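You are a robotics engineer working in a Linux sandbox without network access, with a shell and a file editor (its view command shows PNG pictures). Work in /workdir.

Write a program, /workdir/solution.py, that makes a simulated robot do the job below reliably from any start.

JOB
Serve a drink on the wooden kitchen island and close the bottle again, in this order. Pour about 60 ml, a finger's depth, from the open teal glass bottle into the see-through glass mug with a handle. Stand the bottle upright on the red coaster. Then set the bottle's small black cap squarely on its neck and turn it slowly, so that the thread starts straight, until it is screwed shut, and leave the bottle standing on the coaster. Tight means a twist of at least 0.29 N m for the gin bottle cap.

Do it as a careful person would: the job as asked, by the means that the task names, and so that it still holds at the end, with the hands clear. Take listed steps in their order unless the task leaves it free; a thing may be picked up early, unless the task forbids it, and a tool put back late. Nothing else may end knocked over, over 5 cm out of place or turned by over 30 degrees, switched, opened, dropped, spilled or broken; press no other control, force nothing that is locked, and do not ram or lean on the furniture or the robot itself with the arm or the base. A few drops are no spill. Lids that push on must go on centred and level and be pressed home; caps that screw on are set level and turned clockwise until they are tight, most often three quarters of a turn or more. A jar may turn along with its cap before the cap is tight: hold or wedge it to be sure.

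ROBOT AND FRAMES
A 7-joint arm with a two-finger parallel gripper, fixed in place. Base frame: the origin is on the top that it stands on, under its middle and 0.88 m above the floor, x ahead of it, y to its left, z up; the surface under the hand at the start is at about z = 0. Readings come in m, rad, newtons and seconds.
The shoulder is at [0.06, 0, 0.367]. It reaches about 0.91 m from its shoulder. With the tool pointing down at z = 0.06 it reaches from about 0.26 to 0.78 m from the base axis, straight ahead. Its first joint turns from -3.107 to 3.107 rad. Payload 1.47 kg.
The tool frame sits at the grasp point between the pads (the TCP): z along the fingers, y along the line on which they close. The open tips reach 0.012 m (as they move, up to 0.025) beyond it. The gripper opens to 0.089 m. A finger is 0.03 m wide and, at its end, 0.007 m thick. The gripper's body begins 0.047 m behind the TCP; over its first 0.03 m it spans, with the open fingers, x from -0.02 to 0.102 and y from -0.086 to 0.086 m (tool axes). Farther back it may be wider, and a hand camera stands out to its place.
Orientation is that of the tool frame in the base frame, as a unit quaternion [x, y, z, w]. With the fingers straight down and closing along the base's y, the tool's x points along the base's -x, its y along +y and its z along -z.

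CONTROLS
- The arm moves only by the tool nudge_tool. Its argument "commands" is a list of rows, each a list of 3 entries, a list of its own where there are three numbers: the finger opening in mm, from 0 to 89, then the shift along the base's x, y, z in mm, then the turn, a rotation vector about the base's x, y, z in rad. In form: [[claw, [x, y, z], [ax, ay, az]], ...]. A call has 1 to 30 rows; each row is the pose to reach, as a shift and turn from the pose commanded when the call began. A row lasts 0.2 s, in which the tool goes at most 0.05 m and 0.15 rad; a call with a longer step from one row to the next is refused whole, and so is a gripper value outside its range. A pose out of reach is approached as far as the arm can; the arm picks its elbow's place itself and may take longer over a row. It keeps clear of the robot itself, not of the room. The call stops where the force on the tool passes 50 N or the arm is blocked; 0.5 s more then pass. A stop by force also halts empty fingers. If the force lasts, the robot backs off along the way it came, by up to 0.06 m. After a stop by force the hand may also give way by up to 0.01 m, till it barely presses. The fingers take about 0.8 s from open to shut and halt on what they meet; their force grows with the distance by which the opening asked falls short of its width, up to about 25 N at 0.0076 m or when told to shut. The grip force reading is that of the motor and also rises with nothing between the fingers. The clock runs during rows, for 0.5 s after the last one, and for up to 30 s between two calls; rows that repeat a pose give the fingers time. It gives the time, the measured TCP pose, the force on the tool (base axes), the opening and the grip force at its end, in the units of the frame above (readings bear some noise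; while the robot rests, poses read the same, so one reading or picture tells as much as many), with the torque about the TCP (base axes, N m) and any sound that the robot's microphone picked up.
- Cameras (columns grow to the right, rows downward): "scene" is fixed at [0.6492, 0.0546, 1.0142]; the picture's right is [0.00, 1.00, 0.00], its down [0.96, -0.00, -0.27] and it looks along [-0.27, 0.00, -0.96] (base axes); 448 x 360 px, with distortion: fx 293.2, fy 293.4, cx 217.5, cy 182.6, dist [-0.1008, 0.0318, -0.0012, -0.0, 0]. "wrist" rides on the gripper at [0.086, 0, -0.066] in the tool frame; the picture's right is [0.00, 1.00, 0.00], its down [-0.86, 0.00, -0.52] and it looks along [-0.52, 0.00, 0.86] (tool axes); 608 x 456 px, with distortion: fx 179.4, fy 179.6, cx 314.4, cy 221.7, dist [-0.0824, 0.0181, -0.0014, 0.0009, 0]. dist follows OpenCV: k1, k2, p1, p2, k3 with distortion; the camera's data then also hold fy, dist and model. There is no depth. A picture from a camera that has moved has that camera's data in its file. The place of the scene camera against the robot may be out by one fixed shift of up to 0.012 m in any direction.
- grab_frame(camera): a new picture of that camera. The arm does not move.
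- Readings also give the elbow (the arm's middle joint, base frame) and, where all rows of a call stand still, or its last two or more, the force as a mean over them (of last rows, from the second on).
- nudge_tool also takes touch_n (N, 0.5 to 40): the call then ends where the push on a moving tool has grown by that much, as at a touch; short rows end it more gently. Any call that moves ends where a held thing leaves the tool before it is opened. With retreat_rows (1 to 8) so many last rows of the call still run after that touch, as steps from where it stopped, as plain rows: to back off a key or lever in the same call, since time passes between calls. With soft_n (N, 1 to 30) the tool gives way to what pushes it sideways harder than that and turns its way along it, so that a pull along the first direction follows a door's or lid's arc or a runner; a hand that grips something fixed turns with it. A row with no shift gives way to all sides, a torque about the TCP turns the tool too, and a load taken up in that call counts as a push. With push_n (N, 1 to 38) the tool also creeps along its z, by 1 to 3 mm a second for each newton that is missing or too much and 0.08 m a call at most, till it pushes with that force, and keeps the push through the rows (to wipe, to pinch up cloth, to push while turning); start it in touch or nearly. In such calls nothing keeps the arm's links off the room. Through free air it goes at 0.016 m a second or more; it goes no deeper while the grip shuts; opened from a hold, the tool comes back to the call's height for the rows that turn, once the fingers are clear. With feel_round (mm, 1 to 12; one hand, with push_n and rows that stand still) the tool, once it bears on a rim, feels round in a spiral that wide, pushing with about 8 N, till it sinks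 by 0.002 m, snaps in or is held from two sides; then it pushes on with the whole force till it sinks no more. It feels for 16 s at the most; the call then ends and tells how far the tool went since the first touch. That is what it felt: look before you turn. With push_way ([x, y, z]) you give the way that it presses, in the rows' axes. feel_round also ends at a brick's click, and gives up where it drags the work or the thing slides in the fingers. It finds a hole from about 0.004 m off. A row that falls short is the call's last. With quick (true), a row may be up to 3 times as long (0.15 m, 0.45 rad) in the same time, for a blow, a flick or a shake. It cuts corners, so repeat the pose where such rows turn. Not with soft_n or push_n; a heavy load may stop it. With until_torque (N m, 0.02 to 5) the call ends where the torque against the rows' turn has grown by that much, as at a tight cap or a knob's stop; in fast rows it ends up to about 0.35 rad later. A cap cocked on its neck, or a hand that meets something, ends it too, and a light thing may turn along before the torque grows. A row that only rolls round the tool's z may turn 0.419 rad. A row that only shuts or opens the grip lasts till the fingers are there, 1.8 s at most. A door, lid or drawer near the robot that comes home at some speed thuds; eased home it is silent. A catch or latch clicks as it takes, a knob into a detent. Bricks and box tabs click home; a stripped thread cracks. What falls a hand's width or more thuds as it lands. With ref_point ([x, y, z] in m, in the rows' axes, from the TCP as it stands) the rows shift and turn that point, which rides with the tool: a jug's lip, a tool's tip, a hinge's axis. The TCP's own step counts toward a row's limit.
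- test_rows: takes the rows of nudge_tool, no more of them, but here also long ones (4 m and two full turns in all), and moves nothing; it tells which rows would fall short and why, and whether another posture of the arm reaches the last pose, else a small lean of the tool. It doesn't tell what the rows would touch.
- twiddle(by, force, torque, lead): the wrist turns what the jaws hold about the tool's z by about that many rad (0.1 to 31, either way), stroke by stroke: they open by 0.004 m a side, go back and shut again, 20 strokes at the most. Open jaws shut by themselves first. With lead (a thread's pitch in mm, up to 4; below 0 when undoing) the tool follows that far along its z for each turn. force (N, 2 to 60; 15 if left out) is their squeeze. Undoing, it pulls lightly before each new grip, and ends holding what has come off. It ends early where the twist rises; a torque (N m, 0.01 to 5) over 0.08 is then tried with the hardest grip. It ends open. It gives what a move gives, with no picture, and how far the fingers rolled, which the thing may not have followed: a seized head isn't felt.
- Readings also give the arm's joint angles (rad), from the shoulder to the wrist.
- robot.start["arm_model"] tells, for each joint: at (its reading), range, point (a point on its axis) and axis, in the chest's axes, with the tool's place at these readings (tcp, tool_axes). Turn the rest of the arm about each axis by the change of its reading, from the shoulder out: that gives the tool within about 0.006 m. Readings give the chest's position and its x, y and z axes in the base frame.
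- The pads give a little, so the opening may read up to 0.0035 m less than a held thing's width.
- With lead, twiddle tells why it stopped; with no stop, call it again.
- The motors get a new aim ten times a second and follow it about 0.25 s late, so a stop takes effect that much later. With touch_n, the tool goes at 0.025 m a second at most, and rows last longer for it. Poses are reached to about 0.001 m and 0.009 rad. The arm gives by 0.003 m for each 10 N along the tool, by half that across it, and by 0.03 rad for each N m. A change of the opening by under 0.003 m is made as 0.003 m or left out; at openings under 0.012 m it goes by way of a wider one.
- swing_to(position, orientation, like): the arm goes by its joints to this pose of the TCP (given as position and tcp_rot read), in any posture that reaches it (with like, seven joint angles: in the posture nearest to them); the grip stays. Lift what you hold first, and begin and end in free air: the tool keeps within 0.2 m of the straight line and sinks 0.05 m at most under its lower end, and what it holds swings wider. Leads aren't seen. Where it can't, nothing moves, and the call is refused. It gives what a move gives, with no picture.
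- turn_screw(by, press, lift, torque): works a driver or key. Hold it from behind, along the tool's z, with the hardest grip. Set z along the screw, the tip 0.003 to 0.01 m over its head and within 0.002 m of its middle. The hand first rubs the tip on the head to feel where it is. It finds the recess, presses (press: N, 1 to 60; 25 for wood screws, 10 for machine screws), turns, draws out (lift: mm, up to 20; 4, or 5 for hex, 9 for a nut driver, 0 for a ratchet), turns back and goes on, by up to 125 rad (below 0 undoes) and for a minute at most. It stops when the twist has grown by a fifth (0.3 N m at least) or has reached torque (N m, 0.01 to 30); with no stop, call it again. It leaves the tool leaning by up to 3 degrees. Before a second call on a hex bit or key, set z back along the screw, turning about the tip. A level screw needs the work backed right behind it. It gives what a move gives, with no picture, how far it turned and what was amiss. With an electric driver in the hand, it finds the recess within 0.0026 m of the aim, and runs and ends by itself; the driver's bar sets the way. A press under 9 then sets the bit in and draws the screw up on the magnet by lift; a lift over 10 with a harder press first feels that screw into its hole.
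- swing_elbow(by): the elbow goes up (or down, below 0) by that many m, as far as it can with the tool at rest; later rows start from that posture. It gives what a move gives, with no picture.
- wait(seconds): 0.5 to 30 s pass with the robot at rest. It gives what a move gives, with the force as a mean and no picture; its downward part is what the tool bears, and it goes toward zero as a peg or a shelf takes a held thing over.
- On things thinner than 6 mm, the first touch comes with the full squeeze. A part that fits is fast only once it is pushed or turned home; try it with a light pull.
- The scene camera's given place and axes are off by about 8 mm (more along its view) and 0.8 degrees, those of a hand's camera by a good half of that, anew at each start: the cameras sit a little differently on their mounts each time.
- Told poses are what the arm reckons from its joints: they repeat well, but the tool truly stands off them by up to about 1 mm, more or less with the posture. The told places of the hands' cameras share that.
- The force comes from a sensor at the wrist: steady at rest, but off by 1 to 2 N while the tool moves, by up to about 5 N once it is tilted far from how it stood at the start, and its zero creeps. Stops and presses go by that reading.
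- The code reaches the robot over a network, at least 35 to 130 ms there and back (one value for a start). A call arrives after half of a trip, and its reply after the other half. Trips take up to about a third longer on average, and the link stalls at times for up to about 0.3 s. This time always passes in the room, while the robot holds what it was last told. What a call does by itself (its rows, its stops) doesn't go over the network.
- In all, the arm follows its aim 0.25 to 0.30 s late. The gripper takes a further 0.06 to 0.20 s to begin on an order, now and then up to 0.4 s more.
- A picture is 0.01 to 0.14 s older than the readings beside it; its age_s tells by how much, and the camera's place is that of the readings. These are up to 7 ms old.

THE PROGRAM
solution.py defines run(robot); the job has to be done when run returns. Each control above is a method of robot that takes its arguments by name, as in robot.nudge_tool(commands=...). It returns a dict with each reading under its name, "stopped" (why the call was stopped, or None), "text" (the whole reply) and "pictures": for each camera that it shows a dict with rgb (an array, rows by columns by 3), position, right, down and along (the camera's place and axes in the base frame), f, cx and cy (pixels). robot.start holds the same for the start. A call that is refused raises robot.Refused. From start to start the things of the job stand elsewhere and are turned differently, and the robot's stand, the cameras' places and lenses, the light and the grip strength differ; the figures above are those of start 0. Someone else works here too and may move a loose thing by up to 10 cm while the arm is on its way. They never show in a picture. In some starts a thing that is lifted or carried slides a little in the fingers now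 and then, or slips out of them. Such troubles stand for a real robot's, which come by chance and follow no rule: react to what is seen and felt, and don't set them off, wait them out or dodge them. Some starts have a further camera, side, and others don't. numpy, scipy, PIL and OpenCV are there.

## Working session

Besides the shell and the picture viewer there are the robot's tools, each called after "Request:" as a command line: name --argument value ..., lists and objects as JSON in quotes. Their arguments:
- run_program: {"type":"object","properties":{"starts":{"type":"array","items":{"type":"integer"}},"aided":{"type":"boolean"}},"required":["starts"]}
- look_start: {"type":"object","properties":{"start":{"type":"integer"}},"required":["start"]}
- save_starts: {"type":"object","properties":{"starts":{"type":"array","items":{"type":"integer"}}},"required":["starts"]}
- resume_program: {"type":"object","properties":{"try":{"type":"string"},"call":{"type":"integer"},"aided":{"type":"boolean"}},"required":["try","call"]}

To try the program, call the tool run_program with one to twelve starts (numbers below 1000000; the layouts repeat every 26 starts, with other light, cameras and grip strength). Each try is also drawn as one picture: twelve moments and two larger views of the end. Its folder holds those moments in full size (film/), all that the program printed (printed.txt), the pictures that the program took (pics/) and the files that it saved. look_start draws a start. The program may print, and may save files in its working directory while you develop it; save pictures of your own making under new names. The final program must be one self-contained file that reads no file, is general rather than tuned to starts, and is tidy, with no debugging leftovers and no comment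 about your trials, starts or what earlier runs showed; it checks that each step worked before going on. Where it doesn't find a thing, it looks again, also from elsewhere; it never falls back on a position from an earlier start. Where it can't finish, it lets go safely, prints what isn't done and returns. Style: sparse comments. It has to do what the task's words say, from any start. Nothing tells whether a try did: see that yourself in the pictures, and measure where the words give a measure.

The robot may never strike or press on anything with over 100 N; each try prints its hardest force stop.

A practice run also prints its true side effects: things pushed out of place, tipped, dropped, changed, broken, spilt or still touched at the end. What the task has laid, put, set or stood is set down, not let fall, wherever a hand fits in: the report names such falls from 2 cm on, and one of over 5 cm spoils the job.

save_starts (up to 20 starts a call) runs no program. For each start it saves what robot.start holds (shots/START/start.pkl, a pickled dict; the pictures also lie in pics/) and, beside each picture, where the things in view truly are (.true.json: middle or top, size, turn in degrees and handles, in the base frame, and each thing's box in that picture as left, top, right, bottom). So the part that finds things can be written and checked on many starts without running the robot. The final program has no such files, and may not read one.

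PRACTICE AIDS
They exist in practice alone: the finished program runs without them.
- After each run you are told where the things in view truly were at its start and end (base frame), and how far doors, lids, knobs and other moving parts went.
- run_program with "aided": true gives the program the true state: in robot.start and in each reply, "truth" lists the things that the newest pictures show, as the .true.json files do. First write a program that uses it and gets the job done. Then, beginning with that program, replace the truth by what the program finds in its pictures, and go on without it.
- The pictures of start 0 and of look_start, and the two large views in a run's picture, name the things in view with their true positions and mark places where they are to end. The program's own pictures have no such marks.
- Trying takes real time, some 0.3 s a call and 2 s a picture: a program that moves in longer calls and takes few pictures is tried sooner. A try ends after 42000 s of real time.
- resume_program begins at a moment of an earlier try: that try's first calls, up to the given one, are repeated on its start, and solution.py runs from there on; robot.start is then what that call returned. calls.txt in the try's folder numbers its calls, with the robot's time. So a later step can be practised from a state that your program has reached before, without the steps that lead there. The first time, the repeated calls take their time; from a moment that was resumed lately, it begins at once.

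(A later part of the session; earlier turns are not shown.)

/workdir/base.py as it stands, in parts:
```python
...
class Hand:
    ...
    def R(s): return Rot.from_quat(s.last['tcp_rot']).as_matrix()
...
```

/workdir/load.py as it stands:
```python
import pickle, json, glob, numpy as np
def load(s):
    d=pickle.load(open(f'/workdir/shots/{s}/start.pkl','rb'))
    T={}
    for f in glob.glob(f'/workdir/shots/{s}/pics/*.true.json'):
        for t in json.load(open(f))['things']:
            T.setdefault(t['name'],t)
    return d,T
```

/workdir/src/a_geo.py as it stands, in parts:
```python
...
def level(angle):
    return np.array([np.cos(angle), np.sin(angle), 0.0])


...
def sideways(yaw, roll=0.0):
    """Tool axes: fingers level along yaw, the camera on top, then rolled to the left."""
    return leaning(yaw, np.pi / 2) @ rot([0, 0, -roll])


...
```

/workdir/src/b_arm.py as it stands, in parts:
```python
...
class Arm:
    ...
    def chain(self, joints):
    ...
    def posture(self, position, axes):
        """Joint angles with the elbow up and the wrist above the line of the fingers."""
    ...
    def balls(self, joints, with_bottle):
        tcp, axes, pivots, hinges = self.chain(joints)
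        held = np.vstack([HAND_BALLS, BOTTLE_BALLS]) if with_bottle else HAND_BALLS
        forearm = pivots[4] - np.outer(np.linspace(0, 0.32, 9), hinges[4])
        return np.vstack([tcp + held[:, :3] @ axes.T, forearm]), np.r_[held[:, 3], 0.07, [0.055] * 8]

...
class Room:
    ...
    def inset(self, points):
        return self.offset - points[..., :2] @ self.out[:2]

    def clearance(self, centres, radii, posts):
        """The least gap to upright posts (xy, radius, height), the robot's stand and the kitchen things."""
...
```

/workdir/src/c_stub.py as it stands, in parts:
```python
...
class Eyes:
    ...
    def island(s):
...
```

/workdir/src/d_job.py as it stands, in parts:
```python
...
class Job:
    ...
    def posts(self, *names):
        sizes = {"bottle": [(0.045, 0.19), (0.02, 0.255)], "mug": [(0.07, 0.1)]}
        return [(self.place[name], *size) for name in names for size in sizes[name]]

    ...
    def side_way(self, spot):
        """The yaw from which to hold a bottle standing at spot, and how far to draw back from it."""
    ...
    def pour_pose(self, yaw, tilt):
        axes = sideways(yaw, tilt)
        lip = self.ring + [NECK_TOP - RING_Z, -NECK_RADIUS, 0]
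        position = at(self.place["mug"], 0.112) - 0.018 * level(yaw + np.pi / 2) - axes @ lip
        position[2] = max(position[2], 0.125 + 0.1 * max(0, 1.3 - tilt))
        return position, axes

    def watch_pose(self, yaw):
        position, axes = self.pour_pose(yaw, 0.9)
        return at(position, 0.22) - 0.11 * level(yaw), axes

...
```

```bash
cd /workdir && cat src/c_stub.py src/d_job.py src/z_log.py t_plan.py
```

```text
SKIP = True
import pickle
class Picture:
    def __init__(self, data):
        self.log = np.log(cv2.GaussianBlur(data['rgb'].astype(np.float32), (0, 0), 0.6) + 12)
        self.position = np.array(data['position'], float)
        self.axes = np.array([data['right'], data['down'], data['along']], float).T
        self.focal = np.array([data['f'], data.get('fy', data['f'])])
        self.centre = np.array([data['cx'], data['cy']])
        self.dist = np.array(data.get('dist', np.zeros(5)), float)
    def pixels(self, points):
        local = (points - self.position) @ self.axes
        depth = np.maximum(local[..., 2], 1e-6)
        x, y = np.clip(local[..., 0] / depth, -4, 4), np.clip(local[..., 1] / depth, -4, 4)
        k1, k2, p1, p2, k3 = self.dist
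        r = x * x + y * y
        gain = 1 + r * (k1 + r * (k2 + r * k3))
        return np.stack([x * gain + 2 * p1 * x * y + p2 * (r + 2 * x * x), y * gain + p1 * (r + 2 * y * y) + 2 * p2 * x * y], -1) * self.focal + self.centre
    def sample(self, uv):
        return np.stack([map_coordinates(self.log[...,c],[uv[...,1],uv[...,0]],order=1,cval=np.nan) for c in range(3)],-1)
NAMES=dict(bottle='gin bottle',mug='glass mug',coaster='coaster',cap='gin bottle cap')
class Eyes:
    def __init__(s,arm): s.arm=arm
    def island(s):
        yaw,off=[a.ravel() for a in np.meshgrid(np.arange(-1.2,1.2,0.025),np.arange(0.0,0.36,0.008))]
        u=np.c_[np.cos(yaw),np.sin(yaw),0*yaw][:,None]; n=np.c_[-np.sin(yaw),np.cos(yaw),0*yaw][:,None]
        line=u*np.linspace(0.25,0.9,20)[:,None]+n*off[:,None,None]
        sc=0
        for data in s.arm.robot.start['pictures'].values():
            P=Picture(data)
            for w in (0.01,0.03):
                st=(P.sample(P.pixels(line-w*n))-P.sample(P.pixels(line+w*n)))@[0,1,-1]
                sc=sc+np.nan_to_num(np.clip(st,-0.2,0.2)).mean(1)
        k=sc.argmax(); return Room(yaw[k],off[k])
    def look(s,cam,tag=''):
        s.arm.robot.tag=tag
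        return s.arm.robot.grab_frame(camera=cam)
    def truth(s,name,room):
        t=s.arm.robot.T.get(NAMES[name])
        if t is None: print('no truth',name); return room.point(0.75,0.13)[:2]
        return np.array(t['centre'][:2])
    def held_ring(s):
        s.look('wrist','ring')
        c=s.arm.axes.T@(np.array(s.arm.robot.T['gin bottle']['centre'])-s.arm.position)
        return c*[1,0,1]+[0.216-0.1215,0,0]

RING_Z, NECK_TOP, NECK_RADIUS = 0.216, 0.243, 0.0145
COASTER_Z = 0.006
GRASP_Z, CARRY_Z, HIGH_Z = 0.118, 0.25, 0.36
DRINK_N = 0.57
TIGHT_NM = 0.33


class Job:
    def __init__(self, robot):
        self.arm = Arm(robot)
        self.eyes = Eyes(self.arm)
        self.room = None
        self.place = {}
        self.holding = None

    def posts(self, *names):
        sizes = {"bottle": [(0.045, 0.19), (0.02, 0.255)], "mug": [(0.07, 0.1)]}
        return [(self.place[name], *size) for name in names for size in sizes[name]]

    def choose(self, options, posts, with_bottle=False):
        """Of (cost, choice, poses) options, the choice whose poses suit the arm best."""
        best = (np.inf, None)
        for cost, choice, poses in sorted(options, key=lambda option: option[0]):
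            extra = 0
            for pose in poses:
                joints = self.arm.posture(*pose) if cost + extra < best[0] else None
                gap = -1 if joints is None else self.room.clearance(*self.arm.balls(joints, with_bottle), posts)
                if gap < 0:
                    break
                strain = max(0, abs(joints[6]) - 2.8) + abs(joints[2]) + max(0, 1.2 - joints[3]) / 2
                extra = max(extra, 3 * strain + 40 * max(0, 0.04 - gap))
            else:
                best = min(best, (cost + extra, choice), key=lambda pair: pair[0])
        if best[1] is None:
            raise Failed("there is no free way for the arm")
        return best[1]

    def side_way(self, spot):
        """The yaw from which to hold a bottle standing at spot, and how far to draw back from it."""
        options = []
        for yaw in np.arange(-2.6, 0.05, 0.1) + self.room.yaw:
            for back in (0.17, 0.11):
                poses = [(at(spot, z) - by * level(yaw), sideways(yaw))
                         for by, z in ((0, GRASP_Z), (back, GRASP_Z), (back, HIGH_Z))]
                options.append((0.5 * abs(yaw - self.room.yaw + 1.3) + 15 * (0.17 - back), (yaw, back), poses))
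        return self.choose(options, self.posts("mug"))

    def rise(self):
        position = self.arm.position
        if position[2] < HIGH_Z - 0.02:
            reach = np.hypot(position[0] - 0.06, position[1])
            self.arm.follow([(at(position, HIGH_Z) - max(0, reach - 0.7) * level(bearing(position)), self.arm.axes)])

    def overhead(self, spot, z=0.4):
        """Puts the wrist camera above a spot, looking straight down."""
        axes = leaning(self.room.yaw, 0.54)
        position = at(spot, z) - 0.04 * self.room.along
        if self.arm.axes[2, 2] < -0.5 and abs(self.arm.joints[6]) < 1.2 and abs(self.arm.joints[2]) < 0.4:
            self.arm.move(position, axes)
        else:
            self.arm.swing(position, axes)

    def survey(self):
        arm, eyes = self.arm, self.eyes
        self.room = eyes.island()
        views = [eyes.look("wrist")]
        arm.move(at(arm.position, max(0.44, arm.position[2])))
        for share in (0.5, 0.0):
            arm.spin_to(arm.joints[6] * share)
            views.append(eyes.look("wrist"))
        for ahead in (0.38, 0.66):
            self.overhead(self.room.point(ahead, 0.06))
            views.append(eyes.look("wrist"))
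            if ahead < 0.5:
                eyes.look("scene")
        eyes.look("scene")
        for name in ("bottle", "mug", "coaster", "cap"):
            self.place[name] = eyes.truth(name, self.room)

    def refind(self, name, z=0.0):
        """Looks for a thing again; tells how far it is from where it was."""
        was = self.place[name]
        self.eyes.look("wrist", name)
        self.eyes.look("scene", name)
        self.place[name] = self.eyes.truth(name, self.room)
        return np.linalg.norm(self.place[name] - was)

    def take_bottle(self):
        arm = self.arm
        for _ in range(5):
            yaw, back = self.side_way(self.place["bottle"])
            axes, way = sideways(yaw), level(yaw)
            self.rise()
            arm.swing(at(self.place["bottle"], HIGH_Z) - back * way, axes)
            arm.move(at(self.place["bottle"], GRASP_Z) - back * way, axes)
            if self.refind("bottle") > 0.03:
                continue
            arm.settle(at(self.place["bottle"], GRASP_Z) - 0.08 * way, axes, 0.002)
            if self.refind("bottle") < 0.01:
                grasp = at(self.place["bottle"], GRASP_Z)
                arm.settle(grasp - 0.055 * way, axes)
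                arm.feel(grasp, axes, 4, 0.008)
                if np.linalg.norm(arm.position - grasp) < 0.006:
                    arm.grip(0)
                    if 0.076 < arm.width < 0.086:
                        self.holding = "bottle"
                        arm.move(grasp + 0.02 * UP, axes, pace=0.005)
                        self.ring = self.eyes.held_ring()
                        return
                    arm.grip(89)
            arm.move(arm.position - 0.1 * way, axes, pace=0.02)
        raise Failed("the bottle could not be grasped")

    def pour_pose(self, yaw, tilt):
        axes = sideways(yaw, tilt)
        lip = self.ring + [NECK_TOP - RING_Z, -NECK_RADIUS, 0]
        position = at(self.place["mug"], 0.112) - 0.018 * level(yaw + np.pi / 2) - axes @ lip
        position[2] = max(position[2], 0.125 + 0.1 * max(0, 1.3 - tilt))
        return position, axes

    def watch_pose(self, yaw):
        position, axes = self.pour_pose(yaw, 0.9)
        return at(position, 0.22) - 0.11 * level(yaw), axes

    def carry(self, position, yaw, roll):
        """Takes the bottle level to another pose, turning it about the vertical on the way."""
        start, axes = self.arm.position, self.arm.axes
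        yaw0 = yaw + (np.arctan2(axes[1, 2], axes[0, 2]) - yaw + np.pi) % (2 * np.pi) - np.pi
        roll0 = np.arctan2(axes[2, 1], axes[2, 0])
        self.arm.travel([(start + (position - start) * k, sideways(yaw0 + (yaw - yaw0) * k, roll0 + (roll - roll0) * k))
                         for k in np.linspace(0.2, 1, 5)], pace=0.025, turn=0.1)

    def pour_way(self):
        options = [(abs(turn + 2.6), yaw, [self.pour_pose(yaw, 1.3), self.pour_pose(yaw, 1.8), self.watch_pose(yaw)])
                   for turn in np.arange(-3.6, -1.9, 0.1) for yaw in [turn + self.room.yaw]]
        return self.choose(options, [], with_bottle=True)

    def pour(self):
        arm = self.arm
        arm.move(at(arm.position, CARRY_Z), pace=0.02)
        for _ in range(4):
            yaw = self.pour_way()
            self.carry(at(self.watch_pose(yaw)[0], CARRY_Z), yaw, 0.9)
            arm.move(*self.watch_pose(yaw))
            self.ring = self.eyes.held_ring()
            if self.refind("mug") < 0.03:
                break
        arm.move(*self.pour_pose(yaw, 0.9), pace=0.02)
        self.refind("mug")
        if not SKIP:
            self.meter(yaw)
        position, axes = self.pour_pose(yaw, 0.9)
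        arm.travel([(position, axes), (at(position, CARRY_Z), axes)], pace=0.02, turn=0.1)

    def stand_bottle(self):
        arm = self.arm
        for _ in range(4):
            yaw, back = self.side_way(self.place["coaster"])
            axes, way = sideways(yaw), level(yaw)
            self.carry(at(self.place["coaster"], CARRY_Z) - 0.1 * way, yaw, 0)
            if self.refind("coaster") < 0.03:
                break
        self.ring = self.eyes.held_ring()
        target = at(self.place["coaster"], COASTER_Z + RING_Z) - axes @ self.ring
        arm.travel([(at(target, CARRY_Z), axes), (target + 0.015 * UP, axes)], pace=0.02)
        arm.settle(target + 0.012 * UP, axes, 0.002)
        if not arm.feel(target - 0.012 * UP, axes, 5):
            raise Failed("the coaster was not felt")
        arm.grip(89)
        self.holding = None
        arm.move(arm.position - 0.06 * way, axes, pace=0.012)
        arm.move(target - back * way, axes)
        self.refind("bottle", COASTER_Z)
        self.rise()

    def cap_way(self):
        spot, options = self.place["cap"], []
        for lean in (0.0, 0.2, 0.35, 0.5, 0.65):
            for aside in (0, 0.5, -0.5, 1.0, -1.0, 1.5, -1.5):
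                axes = leaning(bearing(spot) + aside, lean)
                poses = [(at(spot, z), axes) for z in (0.03, 0.12, 0.21, 0.31)]
                options.append((2 * lean + 0.3 * abs(aside), (bearing(spot) + aside, lean), poses))
        return self.choose(options, self.posts("mug", "bottle"))

    def take_cap(self):
        arm = self.arm
        self.overhead(self.room.point(0.68, 0.08))
        self.refind("cap")
        for _ in range(5):
            yaw, lean = self.cap_way()
            axes, height = leaning(yaw, lean), 0.026 + 0.008 * lean
            arm.claw = 60
            arm.travel([(at(self.place["cap"], z), axes) for z in (0.31, 0.09)])
            if self.refind("cap") < 0.02:
                arm.settle(at(self.place["cap"], 0.055), axes, 0.0015)
                if not arm.feel(at(self.place["cap"], height), axes, 4):
                    self.refind("cap")
                    cap = axes.T @ (at(self.place["cap"], 0) - arm.position) * [1, 0, 1]
                    arm.grip(0)
                    if 0.03 < arm.width < 0.038:
                        self.holding = "cap"
                        self.eyes.look("wrist", "held")
                        arm.move(arm.position + 0.02 * UP, axes, pace=0.005)
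                        self.eyes.look("wrist", "held")
                        arm.move(at(arm.position, 0.31), axes, pace=0.03)
                        return cap, lean
                    arm.grip(60)
            arm.move(at(arm.position, 0.31), axes)
        raise Failed("the cap could not be grasped")

    def set_cap(self):
        arm = self.arm
        cap, lean = self.take_cap()
        yaw = bearing(self.place["bottle"])
        axes = leaning(yaw, lean)
        rim = COASTER_Z + NECK_TOP
        arm.move(at(self.place["bottle"], 0.31) - 0.04 * level(yaw), axes, pace=0.03)
        arm.settle(at(self.place["bottle"], rim + 0.015) - axes @ cap - 0.035 * level(yaw), axes, 0.002)
        self.refind("bottle", COASTER_Z)
        self.eyes.look("wrist", "held")
        aim = at(self.place["bottle"], rim) - axes @ cap
        guesses = grid(aim, 0.003, 0.00015)
        odds = np.exp(-np.sum((guesses - aim[:2]) ** 2, axis=1) / (2 * 0.0008 ** 2))
        arm.move(aim + 0.008 * UP, axes, pace=0.015)
        for hop in range(40):
            spot = guesses[odds.argmax()]
            arm.settle(at(spot, aim[2] + 0.004), axes, 0.0005)
            if not arm.feel(arm.position - 0.012 * UP, axes, 2, 0.002):
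                break
            odds *= 1 - 0.9 * np.exp(-(np.linalg.norm(guesses - arm.position[:2], axis=1) / 0.0006) ** 4)
            arm.move(arm.position + 0.004 * UP, axes)
        else:
            raise Failed("the cap did not go over the neck")
        print("hops", hop, arm.position - aim)
        arm.feel(arm.position - 0.016 * UP, axes, 3, 0.002)
        print("sunk", arm.position - aim)
        self.place["bottle"] = (arm.position + arm.axes @ cap)[:2]
        arm.grip(55)
        self.holding = None
        arm.move(arm.position + 0.04 * UP, axes, pace=0.015)

    def screw_cap(self):
        arm, spot = self.arm, self.place["bottle"]
        arm.move(at(spot, 0.3), leaning(bearing(spot), 0))
        self.eyes.look("wrist", "capped")
        arm.spin_to(-2.7)
        axes = leaning(np.arctan2(arm.axes[1, 0], arm.axes[0, 0]), 0)
        arm.settle(at(spot, 0.285), axes)
        self.eyes.look("wrist", "capped")
        arm.settle(at(spot, 0.257), axes)
        arm.grip(0)
        if not 0.03 < arm.width < 0.038:
            raise Failed("the cap is not on the neck")
        arm.nudge([((0, 0, 0), (0, 0, 0))] * 6, push_n=5)
        top = arm.position[2]
        for rate, count in ((0.05, 28), (0.1, 20), (0.1, 16)):
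            if arm.nudge([((0, 0, 0), (0, 0, -rate * k)) for k in range(1, count + 1)], push_n=5, until_torque=0.2):
                break
        print("drop", top - arm.position[2])
        arm.grip(89)

    def tighten(self):
        """Presses the palm on the cap, so that the bottle cannot spin, and turns."""
        arm, spot = self.arm, self.place["bottle"]
        arm.spin_to(-1.5)
        axes = leaning(np.arctan2(arm.axes[1, 0], arm.axes[0, 0]), 0)
        arm.settle(at(spot, 0.22), axes)
        zero = arm.torque[2]
        if not arm.feel(at(spot, 0.195), axes, 3, 0.002):
            raise Failed("the cap was not felt")
        print("palm", arm.position)
        out = level(bearing(spot))
        shifted, tipped = np.zeros(3), np.zeros(3)
        for _ in range(5):
            depth = np.clip((37 - arm.force[2]) / 1600, -0.009, 0.009)
            shift = at(spot - arm.position[:2], -depth) - 0.25 * depth * out
            tip = np.cross(arm.axes[:, 2], -UP) + 0.9 * depth * np.cross(UP, out)
            arm.nudge([(shift * k / 3, tip * k / 3) for k in (1, 2, 3)])
            shifted, tipped = shifted + shift, tipped + tip
        for _ in range(24):
            arm.nudge([((0, 0, 0), rot(tipped) @ -UP * 0.05 * k) for k in (1, 2, 3)])
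            if arm.torque[2] - zero > TIGHT_NM:
                break
        tight = arm.torque[2] - zero > TIGHT_NM
        arm.nudge([(-shifted * k / 6, -tipped * k / 6) for k in range(1, 7)])
        arm.move(at(arm.position, 0.32), pace=0.02)
        self.eyes.look("wrist", "end")
        if not tight:
            raise Failed("the cap did not come tight")


def run(robot):
    job = Job(robot)
    try:
        for step in (job.survey, job.take_bottle, job.pour, job.stand_bottle, job.set_cap, job.screw_cap, job.tighten):
            print("==", step.__name__)
            step()
    except (Failed, robot.Refused) as trouble:
        print("Not done:", trouble)


import pickle as _pk
class _Logged:
    def __init__(s,robot):
        s.r=robot; s.start=robot.start; s.Refused=robot.Refused; s.T={}; s.meta=[]; s.tag=''; s.last=robot.start; s.n=0; s.shown={}
        s.take(robot.start)
    def take(s,r):
        t=r.get('truth') or []
        if isinstance(t,dict): t=t.get('things',[])
        for a in t: s.T[a['name']]=a
    def __getattr__(s,name):
        def call(**kw):
            r=getattr(s.r,name)(**kw); s.take(r); s.n+=1
            if name=='grab_frame':
                import sys
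                f=sys._getframe(1); st=[]
                while f and len(st)<4: st.append(f.f_code.co_name); f=f.f_back
                s.meta.append(dict(n=s.n,cam=kw['camera'],tag=s.tag,stack=st,reading={k:s.last[k] for k in ('position','tcp_rot','gripper_width','time_s')},truth={k:s.T[k] for k in s.T if k in ('gin bottle','glass mug','coaster','gin bottle cap')}))
                s.tag=''; _pk.dump(s.meta,open('meta.pkl','wb'))
                return r
            if 'position' not in r: return r
            s.last=r; out=''
            for k,n in (('gin bottle','B'),('glass mug','M'),('coaster','C'),('gin bottle cap','K')):
                if k in s.T:
                    a=s.T[k]; v=(tuple(a['centre']),a.get('yaw'),a.get('tilt'))
                    if s.shown.get(k)!=v:
                        s.shown[k]=v; out+=' %s%s y%s t%s'%(n,list(v[0]),v[1],v[2])
                        c=Rotation.from_quat(r['tcp_rot']).as_matrix().T@(np.array(v[0])-r['position'])
                        if np.linalg.norm(c)<0.06: out+=' in%s'%np.round(c*1000).astype(int).tolist()
            extra={k:v for k,v in r.items() if k not in('stopped','text','time_s','position','tcp_rot','wrist_force','wrist_torque','gripper_width','grasp_force','joint angles','elbow','chest position','chest axes','truth','pictures','mean force') and 'allow' not in k and 'stopped' not in k}
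            print(' #%d'%s.n,name[:5],r['time_s'],r['position'],'F',r.get('mean force',r['wrist_force']),'T',r['wrist_torque'],'w',r['gripper_width'],'q',np.round(r['joint angles'],2).tolist(),out,(r['stopped'] or '')[:70],extra or '')
            return r
        return call
_run=run
def run(robot):
    import traceback
    try: _run(_Logged(robot))
    except Exception: traceback.print_exc(file=__import__('sys').stdout)
    print('\n'*2500)
for f in ('a_geo','b_arm','c_stub','d_job'): exec(open(f'src/{f}.py').read())
from load import load
import time,sys
np.set_printoptions(precision=2,suppress=True,linewidth=200)
class Rb: pass
CAP={}
def path_check(job,poses,q,posts,wb):
    arm=job.arm; worst=1; q7=0
    for p,R in poses:
        q2=arm.solve(p,R,q)
        if q2 is None: return 'FAIL at %s'%p
        q=q2; worst=min(worst,job.room.clearance(*arm.balls(q,wb),posts)); q7=max(q7,abs(q[6]))
    return 'gap %.3f q7 %.2f q3 %.2f'%(worst,q7,q[2])
def carry(p0,y0,r0,p1,y1,r1): return [(p0+(p1-p0)*k,sideways(y0+(y1-y0)*k,r0+(r1-r0)*k)) for k in np.linspace(0,1,15)]
for s in range(26):
    d,T=load(s); r=Rb(); r.start=d; job=Job(r); job.room=job.eyes.island(); t0=time.time()
    for k in ('bottle','mug','coaster'): job.place[k]=np.array(T[NAMES[k]]['centre'][:2])
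    job.ring=np.array([0.098,0,0]); Y=job.room.yaw
    try:
        y,b=job.side_way(job.place['bottle']); yp=job.pour_way(); yc,bc=job.side_way(job.place['coaster'])
        p0=at(job.place['bottle'],0.25); p1=at(job.watch_pose(yp)[0],0.25); p2=at(job.pour_pose(yp,0.9)[0],0.25); p3=at(job.place['coaster'],0.25)-0.1*level(yc)
        c1=path_check(job,carry(p0,y,0,p1,yp,0.9),job.arm.posture(p0,sideways(y)),[],True)
        c2=path_check(job,carry(p2,yp,0.9,p3,yc,0),job.arm.posture(p2,sideways(yp,0.9)),[],True)
        job.place['bottle']=job.place['coaster']; job.place['cap']=job.room.point(0.77,0.13)[:2]
        cw=job.cap_way()
        print(s,'grasp %.1f %.2f pour %.1f place %.1f %.2f'%(y-Y,b,yp-Y,yc-Y,bc),'|',c1,'|',c2,'| cap',np.array([cw[0]-bearing(job.place['cap']),cw[1]]),'%.1fs'%(time.time()-t0))
    except Failed as e: print(s,'failed',e)
```

```bash
cd /workdir && cat load.py && cat > t_diag.py <<'EOF'
for f in ('a_geo','b_arm','c_stub','d_job'): exec(open(f'src/{f}.py').read())
from load import load
np.set_printoptions(precision=3,suppress=True,linewidth=200)
class Rb: pass
for s in range(26):
    d,T=load(s); r=Rb(); r.start=d; job=Job(r); job.room=R=job.eyes.island()
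    out=[]
    for k in ('bottle','mug','coaster'):
        p=job.place[k]=np.array(T[NAMES[k]]['centre'][:2]); out.append('%s a%.2f i%.2f'%(k,p@R.along[:2],R.inset(p)))
    job.ring=np.array([0.098,0,0])
    for nm,f in (('grasp',lambda:job.side_way(job.place['bottle'])),('pour',job.pour_way),('place',lambda:job.side_way(job.place['coaster']))):
        try: v=f(); out.append('%s %.1f'%(nm,np.atleast_1d(v)[0]-R.yaw))
        except Failed: out.append(nm+' FAIL')
    m=T['glass mug']
    print(s,'%.2f %.3f'%(R.yaw,R.offset),out,m.get('yaw'),m.get('handles'))
EOF
python3 t_diag.py; python3 -c "
from load import load
d,T=load(0)
for k,v in T.items(): print(k,v)
"
```

```text
import pickle, json, glob, numpy as np
def load(s):
    d=pickle.load(open(f'/workdir/shots/{s}/start.pkl','rb'))
    T={}
    for f in glob.glob(f'/workdir/shots/{s}/pics/*.true.json'):
        for t in json.load(open(f))['things']:
            T.setdefault(t['name'],t)
    return d,T
0 -0.00 0.144 ['bottle a0.64 i0.10', 'mug a0.38 i0.04', 'coaster a0.51 i0.16', 'grasp -1.2', 'pour FAIL', 'place -1.8'] 84.0 None
1 -0.00 0.168 ['bottle a0.65 i0.21', 'mug a0.31 i0.10', 'coaster a0.51 i0.07', 'grasp -1.3', 'pour -2.7', 'place -1.2'] -57.0 None
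2 -0.00 0.144 ['bottle a0.68 i0.18', 'mug a0.33 i0.05', 'coaster a0.51 i0.12', 'grasp -1.2', 'pour -2.5', 'place -1.5'] -166.0 None
3 -0.00 0.160 ['bottle a0.61 i0.14', 'mug a0.28 i0.05', 'coaster a0.50 i0.04', 'grasp -1.2', 'pour -2.7', 'place -1.2'] 160.0 None
4 -0.00 0.152 ['bottle a0.64 i0.20', 'mug a0.27 i0.09', 'coaster a0.66 i0.07', 'grasp -1.3', 'pour -2.9', 'place -1.1'] 94.0 None
5 -0.00 0.160 ['bottle a0.65 i0.17', 'mug a0.27 i0.17', 'coaster a0.51 i0.12', 'grasp -1.2', 'pour -3.0', 'place -1.4'] -103.0 None
6 -0.00 0.144 ['bottle a0.64 i0.03', 'mug a0.20 i0.05', 'coaster a0.47 i0.08', 'grasp -1.0', 'pour -3.3', 'place -1.4'] -160.0 None
7 0.02 0.120 ['bottle a0.66 i0.14', 'mug a0.30 i0.08', 'coaster a0.48 i0.17', 'grasp -1.2', 'pour -2.8', 'place -1.6'] -179.0 None
8 -0.00 0.152 ['bottle a0.66 i0.10', 'mug a0.30 i0.16', 'coaster a0.52 i0.07', 'grasp -1.1', 'pour -2.9', 'place -1.3'] -63.0 None
9 -0.00 0.160 ['bottle a0.65 i0.19', 'mug a0.33 i0.11', 'coaster a0.51 i0.05', 'grasp -1.3', 'pour -2.6', 'place -1.2'] -147.0 None
10 -0.00 0.160 ['bottle a0.62 i0.08', 'mug a0.25 i0.12', 'coaster a0.50 i0.18', 'grasp -1.1', 'pour -3.1', 'place -1.5'] 52.0 None
11 -0.00 0.144 ['bottle a0.77 i0.04', 'mug a0.30 i0.04', 'coaster a0.52 i0.13', 'grasp -0.8', 'pour -2.6', 'place -1.4'] 3.0 None
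12 0.02 0.144 ['bottle a0.51 i0.05', 'mug a0.36 i0.07', 'coaster a0.50 i0.21', 'grasp -1.4', 'pour -2.4', 'place -1.7'] 145.0 None
13 -0.00 0.152 ['bottle a0.65 i0.17', 'mug a0.30 i0.05', 'coaster a0.51 i0.17', 'grasp -1.2', 'pour -2.6', 'place -1.5'] 158.0 None
14 -0.00 0.144 ['bottle a0.60 i0.06', 'mug a0.39 i0.07', 'coaster a0.49 i0.19', 'grasp -1.1', 'pour -2.3', 'place FAIL'] -28.0 None
15 -0.78 0.168 ['bottle a0.63 i0.11', 'mug a0.19 i0.07', 'coaster a0.35 i0.11', 'grasp -1.2', 'pour -2.6', 'place -2.0'] -66.0 None
16 0.02 0.136 ['bottle a0.69 i0.04', 'mug a0.24 i0.08', 'coaster a0.64 i0.18', 'grasp -1.0', 'pour -3.1', 'place -1.3'] -150.0 None
17 0.02 0.136 ['bottle a0.64 i0.13', 'mug a0.25 i0.09', 'coaster a0.41 i0.18', 'grasp -1.2', 'pour -3.1', 'place -2.0'] 142.0 None
18 -0.03 0.168 ['bottle a0.68 i0.19', 'mug a0.23 i0.05', 'coaster a0.52 i0.18', 'grasp -1.2', 'pour -3.0', 'place -1.4'] -172.0 None
19 -0.00 0.160 ['bottle a0.64 i0.12', 'mug a0.30 i0.06', 'coaster a0.37 i0.21', 'grasp -1.2', 'pour -2.6', 'place -2.4'] -27.0 None
20 -0.80 0.168 ['bottle a0.86 i0.19', 'mug a0.24 i0.18', 'coaster a0.45 i0.09', 'grasp -0.7', 'pour -2.9', 'place -1.5'] 13.0 None
21 -0.00 0.136 ['bottle a0.76 i0.02', 'mug a0.24 i0.15', 'coaster a0.54 i0.17', 'grasp -0.8', 'pour -3.1', 'place -1.4'] -110.0 None
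22 -0.00 0.168 ['bottle a0.66 i0.20', 'mug a0.30 i0.19', 'coaster a0.49 i0.10', 'grasp -1.3', 'pour -2.8', 'place -1.4'] 103.0 None
23 0.80 0.152 ['bottle a0.64 i0.21', 'mug a0.29 i0.18', 'coaster a0.44 i0.10', 'grasp -1.2', 'pour -3.5', 'place -1.4'] -124.0 None
24 -0.03 0.160 ['bottle a0.66 i0.05', 'mug a0.37 i0.14', 'coaster a0.49 i0.13', 'grasp -1.0', 'pour -2.5', 'place -1.7'] 106.0 None
25 -0.03 0.168 ['bottle a0.62 i0.08', 'mug a0.34 i0.08', 'coaster a0.50 i0.15', 'grasp -1.1', 'pour -2.4', 'place -1.6'] -61.0 None
gin bottle {'name': 'gin bottle', 'centre': [0.638, 0.043, 0.122], 'size': [0.084, 0.084, 0.243], 'yaw': -86.0, 'tilt': 0, 'foot_top_z': [0.0, 0.243], 'box': [327, 209, 367, 285]}
glass mug {'name': 'glass mug', 'centre': [0.376, 0.108, 0.05], 'size': [0.106, 0.076, 0.1], 'yaw': 84.0, 'tilt': 0, 'foot_top_z': [0.0, 0.1], 'box': [353, 107, 407, 150]}
coaster {'name': 'coaster', 'centre': [0.507, -0.016, 0.003], 'size': [0.09, 0.09, 0.006], 'yaw': -93.0, 'tilt': 0, 'foot_top_z': [0.0, 0.006], 'box': [305, 162, 341, 196]}
strawberry {'name': 'strawberry', 'centre': [0.452, -0.141, 0.015], 'size': [0.032, 0.027, 0.025], 'yaw': -105.0, 'tilt': 50, 'foot_top_z': [-0.007, 0.038], 'box': [268, 154, 281, 165]}
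milk jug {'name': 'milk jug', 'centre': [0.26, -0.162, 0.065], 'size': [0.135, 0.082, 0.13], 'yaw': 90.0, 'tilt': 0, 'foot_top_z': [0.0, 0.13], 'box': [190, 11, 284, 93]}
cream jug {'name': 'cream jug', 'centre': [0.59, -0.173, 0.045], 'size': [0.123, 0.07, 0.09], 'yaw': 90.0, 'tilt': 0, 'foot_top_z': [0.0, 0.09], 'box': [240, 196, 287, 233]}
punnet {'name': 'punnet', 'centre': [0.42, -0.17, 0.015], 'size': [0.15, 0.11, 0.03], 'yaw': 0.0, 'tilt': 0, 'foot_top_z': [0.0, 0.03], 'box': [231, 112, 286, 178]}
blender lid {'name': 'blender lid', 'centre': [0.35, -0.45, 0.3], 'size': [0.134, 0.134, 0.04], 'yaw': 180.0, 'tilt': 0, 'foot_top_z': [0.28, 0.32], 'handles': [[0.35, -0.45, 0.309]], 'box': [-84, 90, -10, 183]}
```

```bash
cd /workdir && cat > t_diag.py <<'EOF'
for f in ('a_geo','b_arm','c_stub','d_job'): exec(open(f'src/{f}.py').read())
from load import load
np.set_printoptions(precision=2,suppress=True,linewidth=200)
class Rb: pass
def info(job,pose,posts,wb):
    q=job.arm.posture(*pose)
    if q is None: return 'None'
    _,_,piv,_=job.arm.chain(q)
    return '%s gap %.3f wr %.3f'%(q,job.room.clearance(*job.arm.balls(q,wb),posts),np.linalg.norm(piv[4]-piv[1]))
for s in (0,6):
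    d,T=load(s); r=Rb(); r.start=d; job=Job(r); job.room=R=job.eyes.island()
    for k in ('bottle','mug','coaster'): job.place[k]=np.array(T[NAMES[k]]['centre'][:2])
    job.ring=np.array([0.098,0,0])
    for y in np.arange(-3.6,-0.5,0.2):
        print(s,'%.1f'%y,info(job,job.pour_pose(y,1.3),[],True),'|',info(job,job.pour_pose(y,1.8),[],True),'|',info(job,job.watch_pose(y),[],True))
s=14
d,T=load(s); r=Rb(); r.start=d; job=Job(r); job.room=R=job.eyes.island()
for k in ('bottle','mug','coaster'): job.place[k]=np.array(T[NAMES[k]]['centre'][:2])
for y in np.arange(-2.6,0.05,0.2):
    print(s,'%.1f'%y,[info(job,(at(job.place['coaster'],z)-by*level(y),sideways(y)),job.posts('mug'),False) for by,z in ((0,GRASP_Z),(0.11,GRASP_Z))])
print(job.arm.range)
EOF
python3 t_diag.py
```

```text
0 -3.6 [ 0.34  1.38 -0.34  1.    1.02  2.32  2.25] gap 0.057 wr 0.620 | [ 0.35  1.28 -0.35  1.1   1.    2.33  1.73] gap 0.089 wr 0.610 | None
0 -3.4 [ 0.39  1.41 -0.3   0.91  0.89  2.37  2.22] gap 0.071 wr 0.628 | [ 0.41  1.31 -0.31  1.02  0.87  2.38  1.69] gap 0.098 wr 0.619 | None
0 -3.2 [ 0.47  1.42 -0.26  0.87  0.74  2.41  2.15] gap 0.085 wr 0.631 | [ 0.48  1.32 -0.27  0.98  0.72  2.41  1.63] gap 0.105 wr 0.622 | None
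0 -3.0 [ 0.56  1.4  -0.22  0.91  0.57  2.41  2.05] gap 0.091 wr 0.628 | [ 0.56  1.3  -0.23  1.01  0.55  2.42  1.53] gap 0.107 wr 0.619 | None
0 -2.8 [ 0.65  1.34 -0.18  1.02  0.39  2.37  1.94] gap 0.092 wr 0.618 | [ 0.65  1.25 -0.19  1.1   0.37  2.38  1.43] gap 0.110 wr 0.610 | None
0 -2.6 [ 0.75  1.26 -0.15  1.17  0.22  2.29  1.85] gap 0.090 wr 0.601 | [ 0.75  1.17 -0.15  1.24  0.2   2.31  1.34] gap 0.107 wr 0.593 | None
0 -2.4 [ 0.84  1.17 -0.11  1.35  0.07  2.2   1.78] gap 0.045 wr 0.577 | [ 0.83  1.09 -0.11  1.4   0.05  2.22  1.27] gap 0.068 wr 0.570 | None
0 -2.2 [ 0.92  1.08 -0.08  1.54 -0.07  2.09  1.74] gap -0.000 wr 0.548 | [ 0.91  1.01 -0.08  1.58 -0.09  2.12  1.23] gap 0.036 wr 0.540 | None
0 -2.0 [ 1.    1.   -0.05  1.72 -0.19  1.98  1.72] gap -0.028 wr 0.513 | [ 0.98  0.92 -0.05  1.76 -0.21  2.01  1.21] gap 0.024 wr 0.505 | [ 1.01  1.09 -0.06  1.19 -0.24  2.41  2.  ] gap 0.078 wr 0.599
0 -1.8 [ 1.06  0.92 -0.03  1.91 -0.31  1.86  1.73] gap -0.043 wr 0.474 | [ 1.05  0.84 -0.02  1.95 -0.33  1.91  1.21] gap 0.021 wr 0.466 | [ 1.11  0.93 -0.04  1.48 -0.33  2.26  2.  ] gap 0.038 wr 0.557
0 -1.6 [ 1.12  0.85 -0.01  2.09 -0.43  1.75  1.75] gap -0.047 wr 0.432 | [ 1.11  0.76 -0.    2.13 -0.44  1.8   1.23] gap 0.004 wr 0.424 | [ 1.21  0.8  -0.02  1.74 -0.41  2.12  2.  ] gap 0.013 wr 0.509
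0 -1.4 [ 1.18  0.79  0.01  2.26 -0.56  1.65  1.8 ] gap -0.046 wr 0.389 | [ 1.17  0.7   0.01  2.3  -0.57  1.7   1.27] gap -0.023 wr 0.379 | [ 1.31  0.68  0.    1.99 -0.48  2.    2.03] gap 0.004 wr 0.456
0 -1.2 [ 1.23  0.75  0.01  2.43 -0.7   1.55  1.87] gap -0.033 wr 0.345 | [ 1.22  0.64  0.02  2.47 -0.71  1.6   1.33] gap -0.027 wr 0.334 | [ 1.41  0.56  0.02  2.22 -0.55  1.89  2.06] gap 0.001 wr 0.401
0 -1.0 [ 1.28  0.73  0.01  2.58 -0.87  1.47  1.97] gap -0.041 wr 0.304 | [ 1.26  0.6   0.02  2.63 -0.87  1.52  1.42] gap -0.013 wr 0.290 | [ 1.51  0.45  0.03  2.44 -0.62  1.79  2.11] gap -0.010 wr 0.343
0 -0.8 [ 1.31  0.74 -0.01  2.71 -1.06  1.41  2.1 ] gap -0.045 wr 0.267 | [ 1.29  0.59  0.01  2.77 -1.06  1.46  1.54] gap -0.015 wr 0.250 | [ 1.63  0.35  0.04  2.65 -0.68  1.69  2.16] gap -0.025 wr 0.283
0 -0.6 [ 1.3   0.79 -0.03  2.81 -1.3   1.42  2.27] gap -0.045 wr 0.238 | [ 1.28  0.63 -0.02  2.88 -1.29  1.46  1.69] gap -0.020 wr 0.216 | [ 1.76  0.26  0.04  2.86 -0.74  1.59  2.23] gap -0.017 wr 0.223
6 -3.6 [ 0.55  0.95 -0.32  1.92  0.86  1.96  1.88] gap 0.053 wr 0.471 | [ 0.55  0.86 -0.34  1.99  0.84  1.97  1.4 ] gap 0.075 wr 0.457 | [ 0.34  0.86 -0.34  1.69  0.71  2.21  2.42] gap 0.124 wr 0.519
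6 -3.4 [ 0.65  0.96 -0.3   1.88  0.78  1.97  1.88] gap 0.050 wr 0.480 | [ 0.65  0.87 -0.32  1.95  0.76  1.99  1.4 ] gap 0.054 wr 0.466 | [ 0.45  0.89 -0.32  1.61  0.65  2.25  2.41] gap 0.148 wr 0.534
6 -3.2 [ 0.76  0.97 -0.28  1.86  0.7   1.97  1.87] gap 0.026 wr 0.485 | [ 0.75  0.88 -0.29  1.92  0.67  1.99  1.39] gap 0.033 wr 0.472 | [ 0.57  0.92 -0.29  1.55  0.59  2.28  2.4 ] gap 0.151 wr 0.545
6 -3.0 [ 0.86  0.96 -0.25  1.86  0.61  1.96  1.86] gap 0.002 wr 0.486 | [ 0.85  0.88 -0.26  1.91  0.59  1.99  1.37] gap 0.014 wr 0.473 | [ 0.68  0.93 -0.26  1.52  0.51  2.29  2.37] gap 0.126 wr 0.551
6 -2.8 [ 0.96  0.95 -0.23  1.87  0.52  1.95  1.84] gap -0.024 wr 0.483 | [ 0.96  0.87 -0.23  1.92  0.5   1.98  1.35] gap -0.000 wr 0.471 | [ 0.8   0.93 -0.23  1.51  0.43  2.3   2.34] gap 0.098 wr 0.553
6 -2.6 [ 1.07  0.94 -0.2   1.9   0.43  1.92  1.82] gap -0.036 wr 0.476 | [ 1.06  0.85 -0.2   1.95  0.41  1.95  1.34] gap -0.007 wr 0.465 | [ 0.93  0.92 -0.21  1.53  0.35  2.29  2.31] gap 0.074 wr 0.550
6 -2.4 [ 1.18  0.91 -0.17  1.95  0.35  1.88  1.81] gap -0.037 wr 0.465 | [ 1.17  0.82 -0.18  2.    0.32  1.92  1.32] gap -0.020 wr 0.454 | [ 1.06  0.89 -0.18  1.57  0.26  2.27  2.27] gap 0.056 wr 0.541
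6 -2.2 [ 1.29  0.89 -0.15  2.02  0.26  1.84  1.8 ] gap -0.047 wr 0.450 | [ 1.28  0.8  -0.15  2.06  0.24  1.88  1.3 ] gap -0.025 wr 0.439 | [ 1.19  0.85 -0.16  1.64  0.18  2.23  2.23] gap 0.042 wr 0.528
6 -2.0 [ 1.4   0.85 -0.12  2.09  0.18  1.78  1.79] gap -0.047 wr 0.432 | [ 1.39  0.76 -0.13  2.14  0.16  1.82  1.29] gap -0.033 wr 0.420 | [ 1.32  0.81 -0.13  1.73  0.11  2.18  2.21] gap 0.023 wr 0.511
6 -1.8 [ 1.52  0.82 -0.1   2.18  0.11  1.72  1.78] gap -0.047 wr 0.410 | [ 1.51  0.73 -0.1   2.23  0.09  1.77  1.29] gap -0.034 wr 0.399 | [ 1.46  0.75 -0.11  1.84  0.04  2.13  2.19] gap 0.005 wr 0.489
6 -1.6 [ 1.65  0.79 -0.08  2.28  0.05  1.65  1.79] gap -0.047 wr 0.386 | [ 1.63  0.69 -0.08  2.32  0.02  1.7   1.29] gap -0.047 wr 0.374 | [ 1.6   0.69 -0.09  1.96 -0.01  2.07  2.18] gap 0.001 wr 0.464
6 -1.4 [ 1.78  0.76 -0.07  2.38 -0.01  1.57  1.79] gap -0.047 wr 0.359 | [ 1.76  0.66 -0.07  2.43 -0.04  1.63  1.3 ] gap -0.047 wr 0.347 | [ 1.75  0.63 -0.08  2.08 -0.06  2.    2.17] gap -0.003 wr 0.435
6 -1.2 [ 1.92  0.74 -0.06  2.48 -0.06  1.49  1.81] gap -0.047 wr 0.331 | [ 1.9   0.63 -0.06  2.53 -0.09  1.55  1.31] gap -0.047 wr 0.318 | [ 1.91  0.56 -0.07  2.21 -0.1   1.94  2.17] gap -0.019 wr 0.404
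6 -1.0 [ 2.09  0.73 -0.05  2.58 -0.1   1.4   1.82] gap -0.047 wr 0.302 | [ 2.06  0.6  -0.05  2.64 -0.13  1.47  1.33] gap -0.047 wr 0.288 | [ 2.08  0.5  -0.06  2.34 -0.12  1.87  2.18] gap -0.047 wr 0.371
6 -0.8 [ 2.27  0.72 -0.05  2.68 -0.11  1.3   1.84] gap -0.070 wr 0.274 | [ 2.24  0.59 -0.05  2.74 -0.14  1.38  1.34] gap -0.070 wr 0.258 | [ 2.27  0.44 -0.05  2.46 -0.12  1.81  2.19] gap -0.055 wr 0.337
6 -0.6 [ 2.51  0.74 -0.05  2.77 -0.07  1.2   1.84] gap -0.054 wr 0.248 | [ 2.47  0.59 -0.05  2.83 -0.12  1.29  1.35] gap -0.055 wr 0.230 | [ 2.48  0.38 -0.05  2.58 -0.11  1.75  2.2 ] gap -0.055 wr 0.304
14 -2.6 ['None', 'None']
14 -2.4 ['[ 0.27  1.42 -0.05  0.9  -0.64  2.26  2.64] gap 0.010 wr 0.629', 'None']
14 -2.2 ['[ 0.32  1.27 -0.03  1.19 -0.75  2.09  2.68] gap 0.002 wr 0.599', 'None']
14 -2.0 ['[ 0.37  1.15 -0.01  1.43 -0.86  1.95  2.73] gap -0.004 wr 0.565', 'None']
14 -1.8 ['[ 0.41  1.06 -0.    1.64 -0.98  1.83  2.78] gap -0.017 wr 0.528', '[ 0.59  1.25 -0.02  1.24 -0.87  2.01  2.65] gap -0.002 wr 0.592']
14 -1.6 ['[ 0.45  0.97 -0.    1.84 -1.12  1.72  2.84] gap -0.022 wr 0.490', '[ 0.65  1.09 -0.    1.57 -0.95  1.86  2.75] gap -0.007 wr 0.542']
14 -1.4 ['[ 0.48  0.9  -0.01  2.01 -1.27  1.64  2.92] gap -0.029 wr 0.451', '[ 0.71  0.97  0.    1.84 -1.05  1.74  2.86] gap -0.022 wr 0.489']
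14 -1.2 ['[ 0.71  0.86 -0.21  2.18 -1.35  1.44  2.99] gap -0.037 wr 0.411', '[ 0.77  0.87  0.    2.08 -1.18  1.65  2.97] gap -0.022 wr 0.435']
14 -1.0 ['[-0.26  1.01  0.68  2.35 -2.01  2.13  2.99] gap -0.037 wr 0.366', '[ 1.33  0.89 -0.47  2.32 -1.09  1.25  2.99] gap -0.025 wr 0.375']
14 -0.8 ['[-0.35  0.99  0.66  2.51 -2.27  2.13  2.97] gap -0.037 wr 0.324', '[ 1.9   1.17 -0.81  2.54 -0.93  0.76  2.98] gap -0.026 wr 0.314']
14 -0.6 ['[-0.38  0.92  0.56  2.63 -2.52  2.09  2.97] gap -0.037 wr 0.288', '[-0.37  1.26  0.77  2.74 -2.42  2.55  2.98] gap -0.022 wr 0.258']
14 -0.4 ['[-0.36  0.85  0.4   2.72 -2.81  2.03  2.98] gap -0.031 wr 0.264', '[-0.36  1.13  0.53  2.89 -2.72  2.48  2.99] gap -0.043 wr 0.213']
14 -0.2 ['None', 'None']
14 0.0 ['None', 'None']
[[-3.05  3.05]
 [-2.02  2.06]
 [-3.05  3.05]
 [-0.05  3.16]
 [-3.05  3.05]
 [-1.66  3.11]
 [-3.05  3.05]]
```

```bash
cd /workdir && python3 -c "
from load import load
import numpy as np
np.set_printoptions(precision=2,suppress=True,linewidth=200)
for s in range(40):
    d,T=load(s)
    o=''
    for k,p in d['pictures'].items():
        if k=='wrist': o+=' wrist f%.0f %s'%(p['f'],p['rgb'].shape[:2])
        else: o+=' %s %s al%s f%.0f %s'%(k,np.array(p['position']),np.array(p['along']),p['f'],p['rgb'].shape[:2])
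    print(s,o,np.array(d['position']))
"; ls runs runs/005*/pics | head -60
```

```text
0  scene [0.65 0.05 1.01] al[-0.27  0.   -0.96] f293 (360, 448) wrist f179 (456, 608) [ 0.44 -0.03  0.42]
1  scene [ 0.7  -0.02  1.03] al[-0.24 -0.09 -0.97] f350 (360, 448) wrist f179 (456, 608) [ 0.36 -0.26  0.44]
2  scene [0.65 0.01 1.05] al[-0.23 -0.03 -0.97] f324 (360, 448) wrist f179 (456, 608) [ 0.34 -0.31  0.42]
3  scene [ 0.53 -0.    1.04] al[-0.2   0.08 -0.98] f297 (360, 448) wrist f179 (456, 608) [0.36 0.14 0.42]
4  scene [ 0.61 -0.08  1.43] al[-0.1   0.11 -0.99] f445 (360, 448) wrist f179 (456, 608) [ 0.32 -0.05  0.47]
5  scene [0.64 0.02 1.05] al[-0.18  0.03 -0.98] f358 (360, 448) wrist f179 (456, 608) [0.35 0.16 0.39]
6  scene [0.57 0.09 1.06] al[-0.27 -0.07 -0.96] f285 (360, 448) wrist f179 (456, 608) [0.39 0.06 0.38]
7  scene [0.57 0.04 1.41] al[-0.14 -0.02 -0.99] f399 (360, 448) wrist f179 (456, 608) [ 0.35 -0.09  0.41]
8  scene [0.64 0.11 1.04] al[-0.18 -0.11 -0.98] f410 (360, 448) wrist f179 (456, 608) [ 0.4  -0.24  0.38]
9  scene [ 0.7  -0.03  1.  ] al[-0.33  0.1  -0.94] f303 (360, 448) wrist f179 (456, 608) [ 0.37 -0.03  0.38]
10  scene [0.65 0.11 1.05] al[-0.22 -0.12 -0.97] f381 (360, 448) wrist f179 (456, 608) [ 0.41 -0.14  0.46]
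11  scene [0.72 0.08 1.43] al[-0.16 -0.01 -0.99] f445 (360, 448) wrist f179 (456, 608) [ 0.39 -0.17  0.44]
12  scene [0.75 0.01 0.98] al[-0.39  0.06 -0.92] f305 (360, 448) wrist f179 (456, 608) side [ 0.12 -0.43  0.8 ] al[ 0.37  0.64 -0.68] f646 (496, 880) [0.42 0.18 0.41]
13  scene [ 0.54 -0.06  1.4 ] al[-0.12  0.11 -0.99] f445 (360, 448) wrist f179 (456, 608) [0.37 0.11 0.39]
14  scene [0.61 0.05 1.02] al[-0.21 -0.03 -0.98] f296 (360, 448) wrist f179 (456, 608) [ 0.37 -0.01  0.4 ]
15  scene [ 0.45 -0.36  1.07] al[-0.13  0.14 -0.98] f339 (360, 448) wrist f179 (456, 608) [ 0.36 -0.09  0.42]
16  scene [0.63 0.14 1.05] al[-0.17 -0.12 -0.98] f402 (360, 448) wrist f179 (456, 608) [ 0.4  -0.    0.46]
17  scene [0.58 0.02 1.04] al[-0.27 -0.03 -0.96] f282 (360, 448) wrist f179 (456, 608) [0.38 0.08 0.43]
18  scene [ 0.76 -0.02  1.39] al[-0.32  0.05 -0.94] f386 (360, 448) wrist f179 (456, 608) [0.42 0.01 0.48]
19  scene [0.68 0.05 1.03] al[-0.23 -0.01 -0.97] f363 (360, 448) wrist f179 (456, 608) [ 0.32 -0.06  0.47]
20  scene [ 0.55 -0.56  1.1 ] al[-0.23  0.27 -0.94] f257 (360, 448) wrist f179 (456, 608) [ 0.38 -0.1   0.4 ]
21  scene [ 0.52 -0.09  1.11] al[-0.    0.14 -0.99] f400 (360, 448) wrist f179 (456, 608) side [ 0.83 -0.78  1.06] al[-0.27  0.69 -0.67] f685 (496, 880) [0.3  0.12 0.47]
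22  scene [0.7  0.01 1.39] al[-0.2   0.05 -0.98] f445 (360, 448) wrist f179 (456, 608) [0.28 0.27 0.48]
23  scene [0.43 0.41 1.4 ] al[-0.1  -0.08 -0.99] f445 (360, 448) wrist f179 (456, 608) [0.36 0.23 0.47]
24  scene [0.67 0.12 1.  ] al[-0.28 -0.16 -0.95] f319 (360, 448) wrist f179 (456, 608) [ 0.41 -0.17  0.47]
25  scene [0.69 0.15 1.38] al[-0.17 -0.11 -0.98] f445 (360, 448) wrist f179 (456, 608) [0.33 0.23 0.46]
26  scene [0.62 0.11 1.02] al[-0.24 -0.09 -0.97] f319 (360, 448) wrist f179 (456, 608) [ 0.39 -0.06  0.42]
27  scene [ 0.53 -0.    1.41] al[-0.11  0.05 -0.99] f421 (360, 448) wrist f179 (456, 608) side [0.1  0.41 0.91] al[ 0.35 -0.55 -0.76] f647 (496, 880) [ 0.44 -0.01  0.42]
28  scene [ 0.58 -0.06  1.4 ] al[-0.06  0.09 -0.99] f445 (360, 448) wrist f179 (456, 608) [ 0.39 -0.14  0.43]
29  scene [ 0.66 -0.02  1.02] al[-0.24 -0.08 -0.97] f364 (360, 448) wrist f179 (456, 608) [ 0.39 -0.25  0.43]
30  scene [ 0.5  -0.01  1.13] al[-0.    0.02 -1.  ] f445 (360, 448) wrist f179 (456, 608) side [0.05 0.35 0.95] al[ 0.45 -0.43 -0.78] f609 (496, 880) [ 0.37 -0.31  0.4 ]
31  scene [ 0.64 -0.1   1.4 ] al[-0.13  0.1  -0.99] f445 (360, 448) wrist f179 (456, 608) [0.32 0.33 0.48]
32  scene [0.44 0.07 1.08] al[-0.12 -0.02 -0.99] f274 (360, 448) wrist f179 (456, 608) side [0.94 0.48 1.19] al[-0.47 -0.37 -0.8 ] f685 (496, 880) [ 0.42 -0.04  0.39]
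33  scene [ 0.72 -0.02  1.02] al[-0.25 -0.06 -0.97] f377 (360, 448) wrist f179 (456, 608) [ 0.39 -0.25  0.41]
34  scene [ 0.7  -0.02  1.39] al[-0.26  0.05 -0.97] f404 (360, 448) wrist f179 (456, 608) [0.4  0.06 0.42]
35  scene [0.72 0.04 1.37] al[-0.26 -0.02 -0.97] f414 (360, 448) wrist f179 (456, 608) [0.39 0.03 0.44]
36  scene [0.54 0.08 1.44] al[-0.14 -0.06 -0.99] f398 (360, 448) wrist f179 (456, 608) [0.39 0.01 0.41]
37  scene [0.66 0.13 1.43] al[-0.19 -0.06 -0.98] f387 (360, 448) wrist f179 (456, 608) [0.39 0.05 0.4 ]
38  scene [0.56 0.08 1.04] al[-0.14 -0.04 -0.99] f294 (360, 448) wrist f179 (456, 608) [0.31 0.34 0.46]
39  scene [0.66 0.04 1.03] al[-0.29 -0.03 -0.96] f285 (360, 448) wrist f179 (456, 608) [0.46 0.06 0.42]
runs:
003_start0
004_start0
005_start0
006_start0
007_start0
008_start3
008_start6
009_start3
010_start3
011_start3
012_start3
013_start3
014_start3
015_start3
016_start3

runs/005_start0/pics:
000_scene.json
000_scene.png
000_wrist.json
000_wrist.png
005_wrist.json
005_wrist.png
006_scene.json
006_scene.png
008_wrist.json
008_wrist.png
012_wrist.json
012_wrist.png
018_wrist.json
018_wrist.png
021_wrist.json
021_wrist.png
029_wrist.json
029_wrist.png
046_wrist.json
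046_wrist.png
047_scene.json
047_scene.png
```

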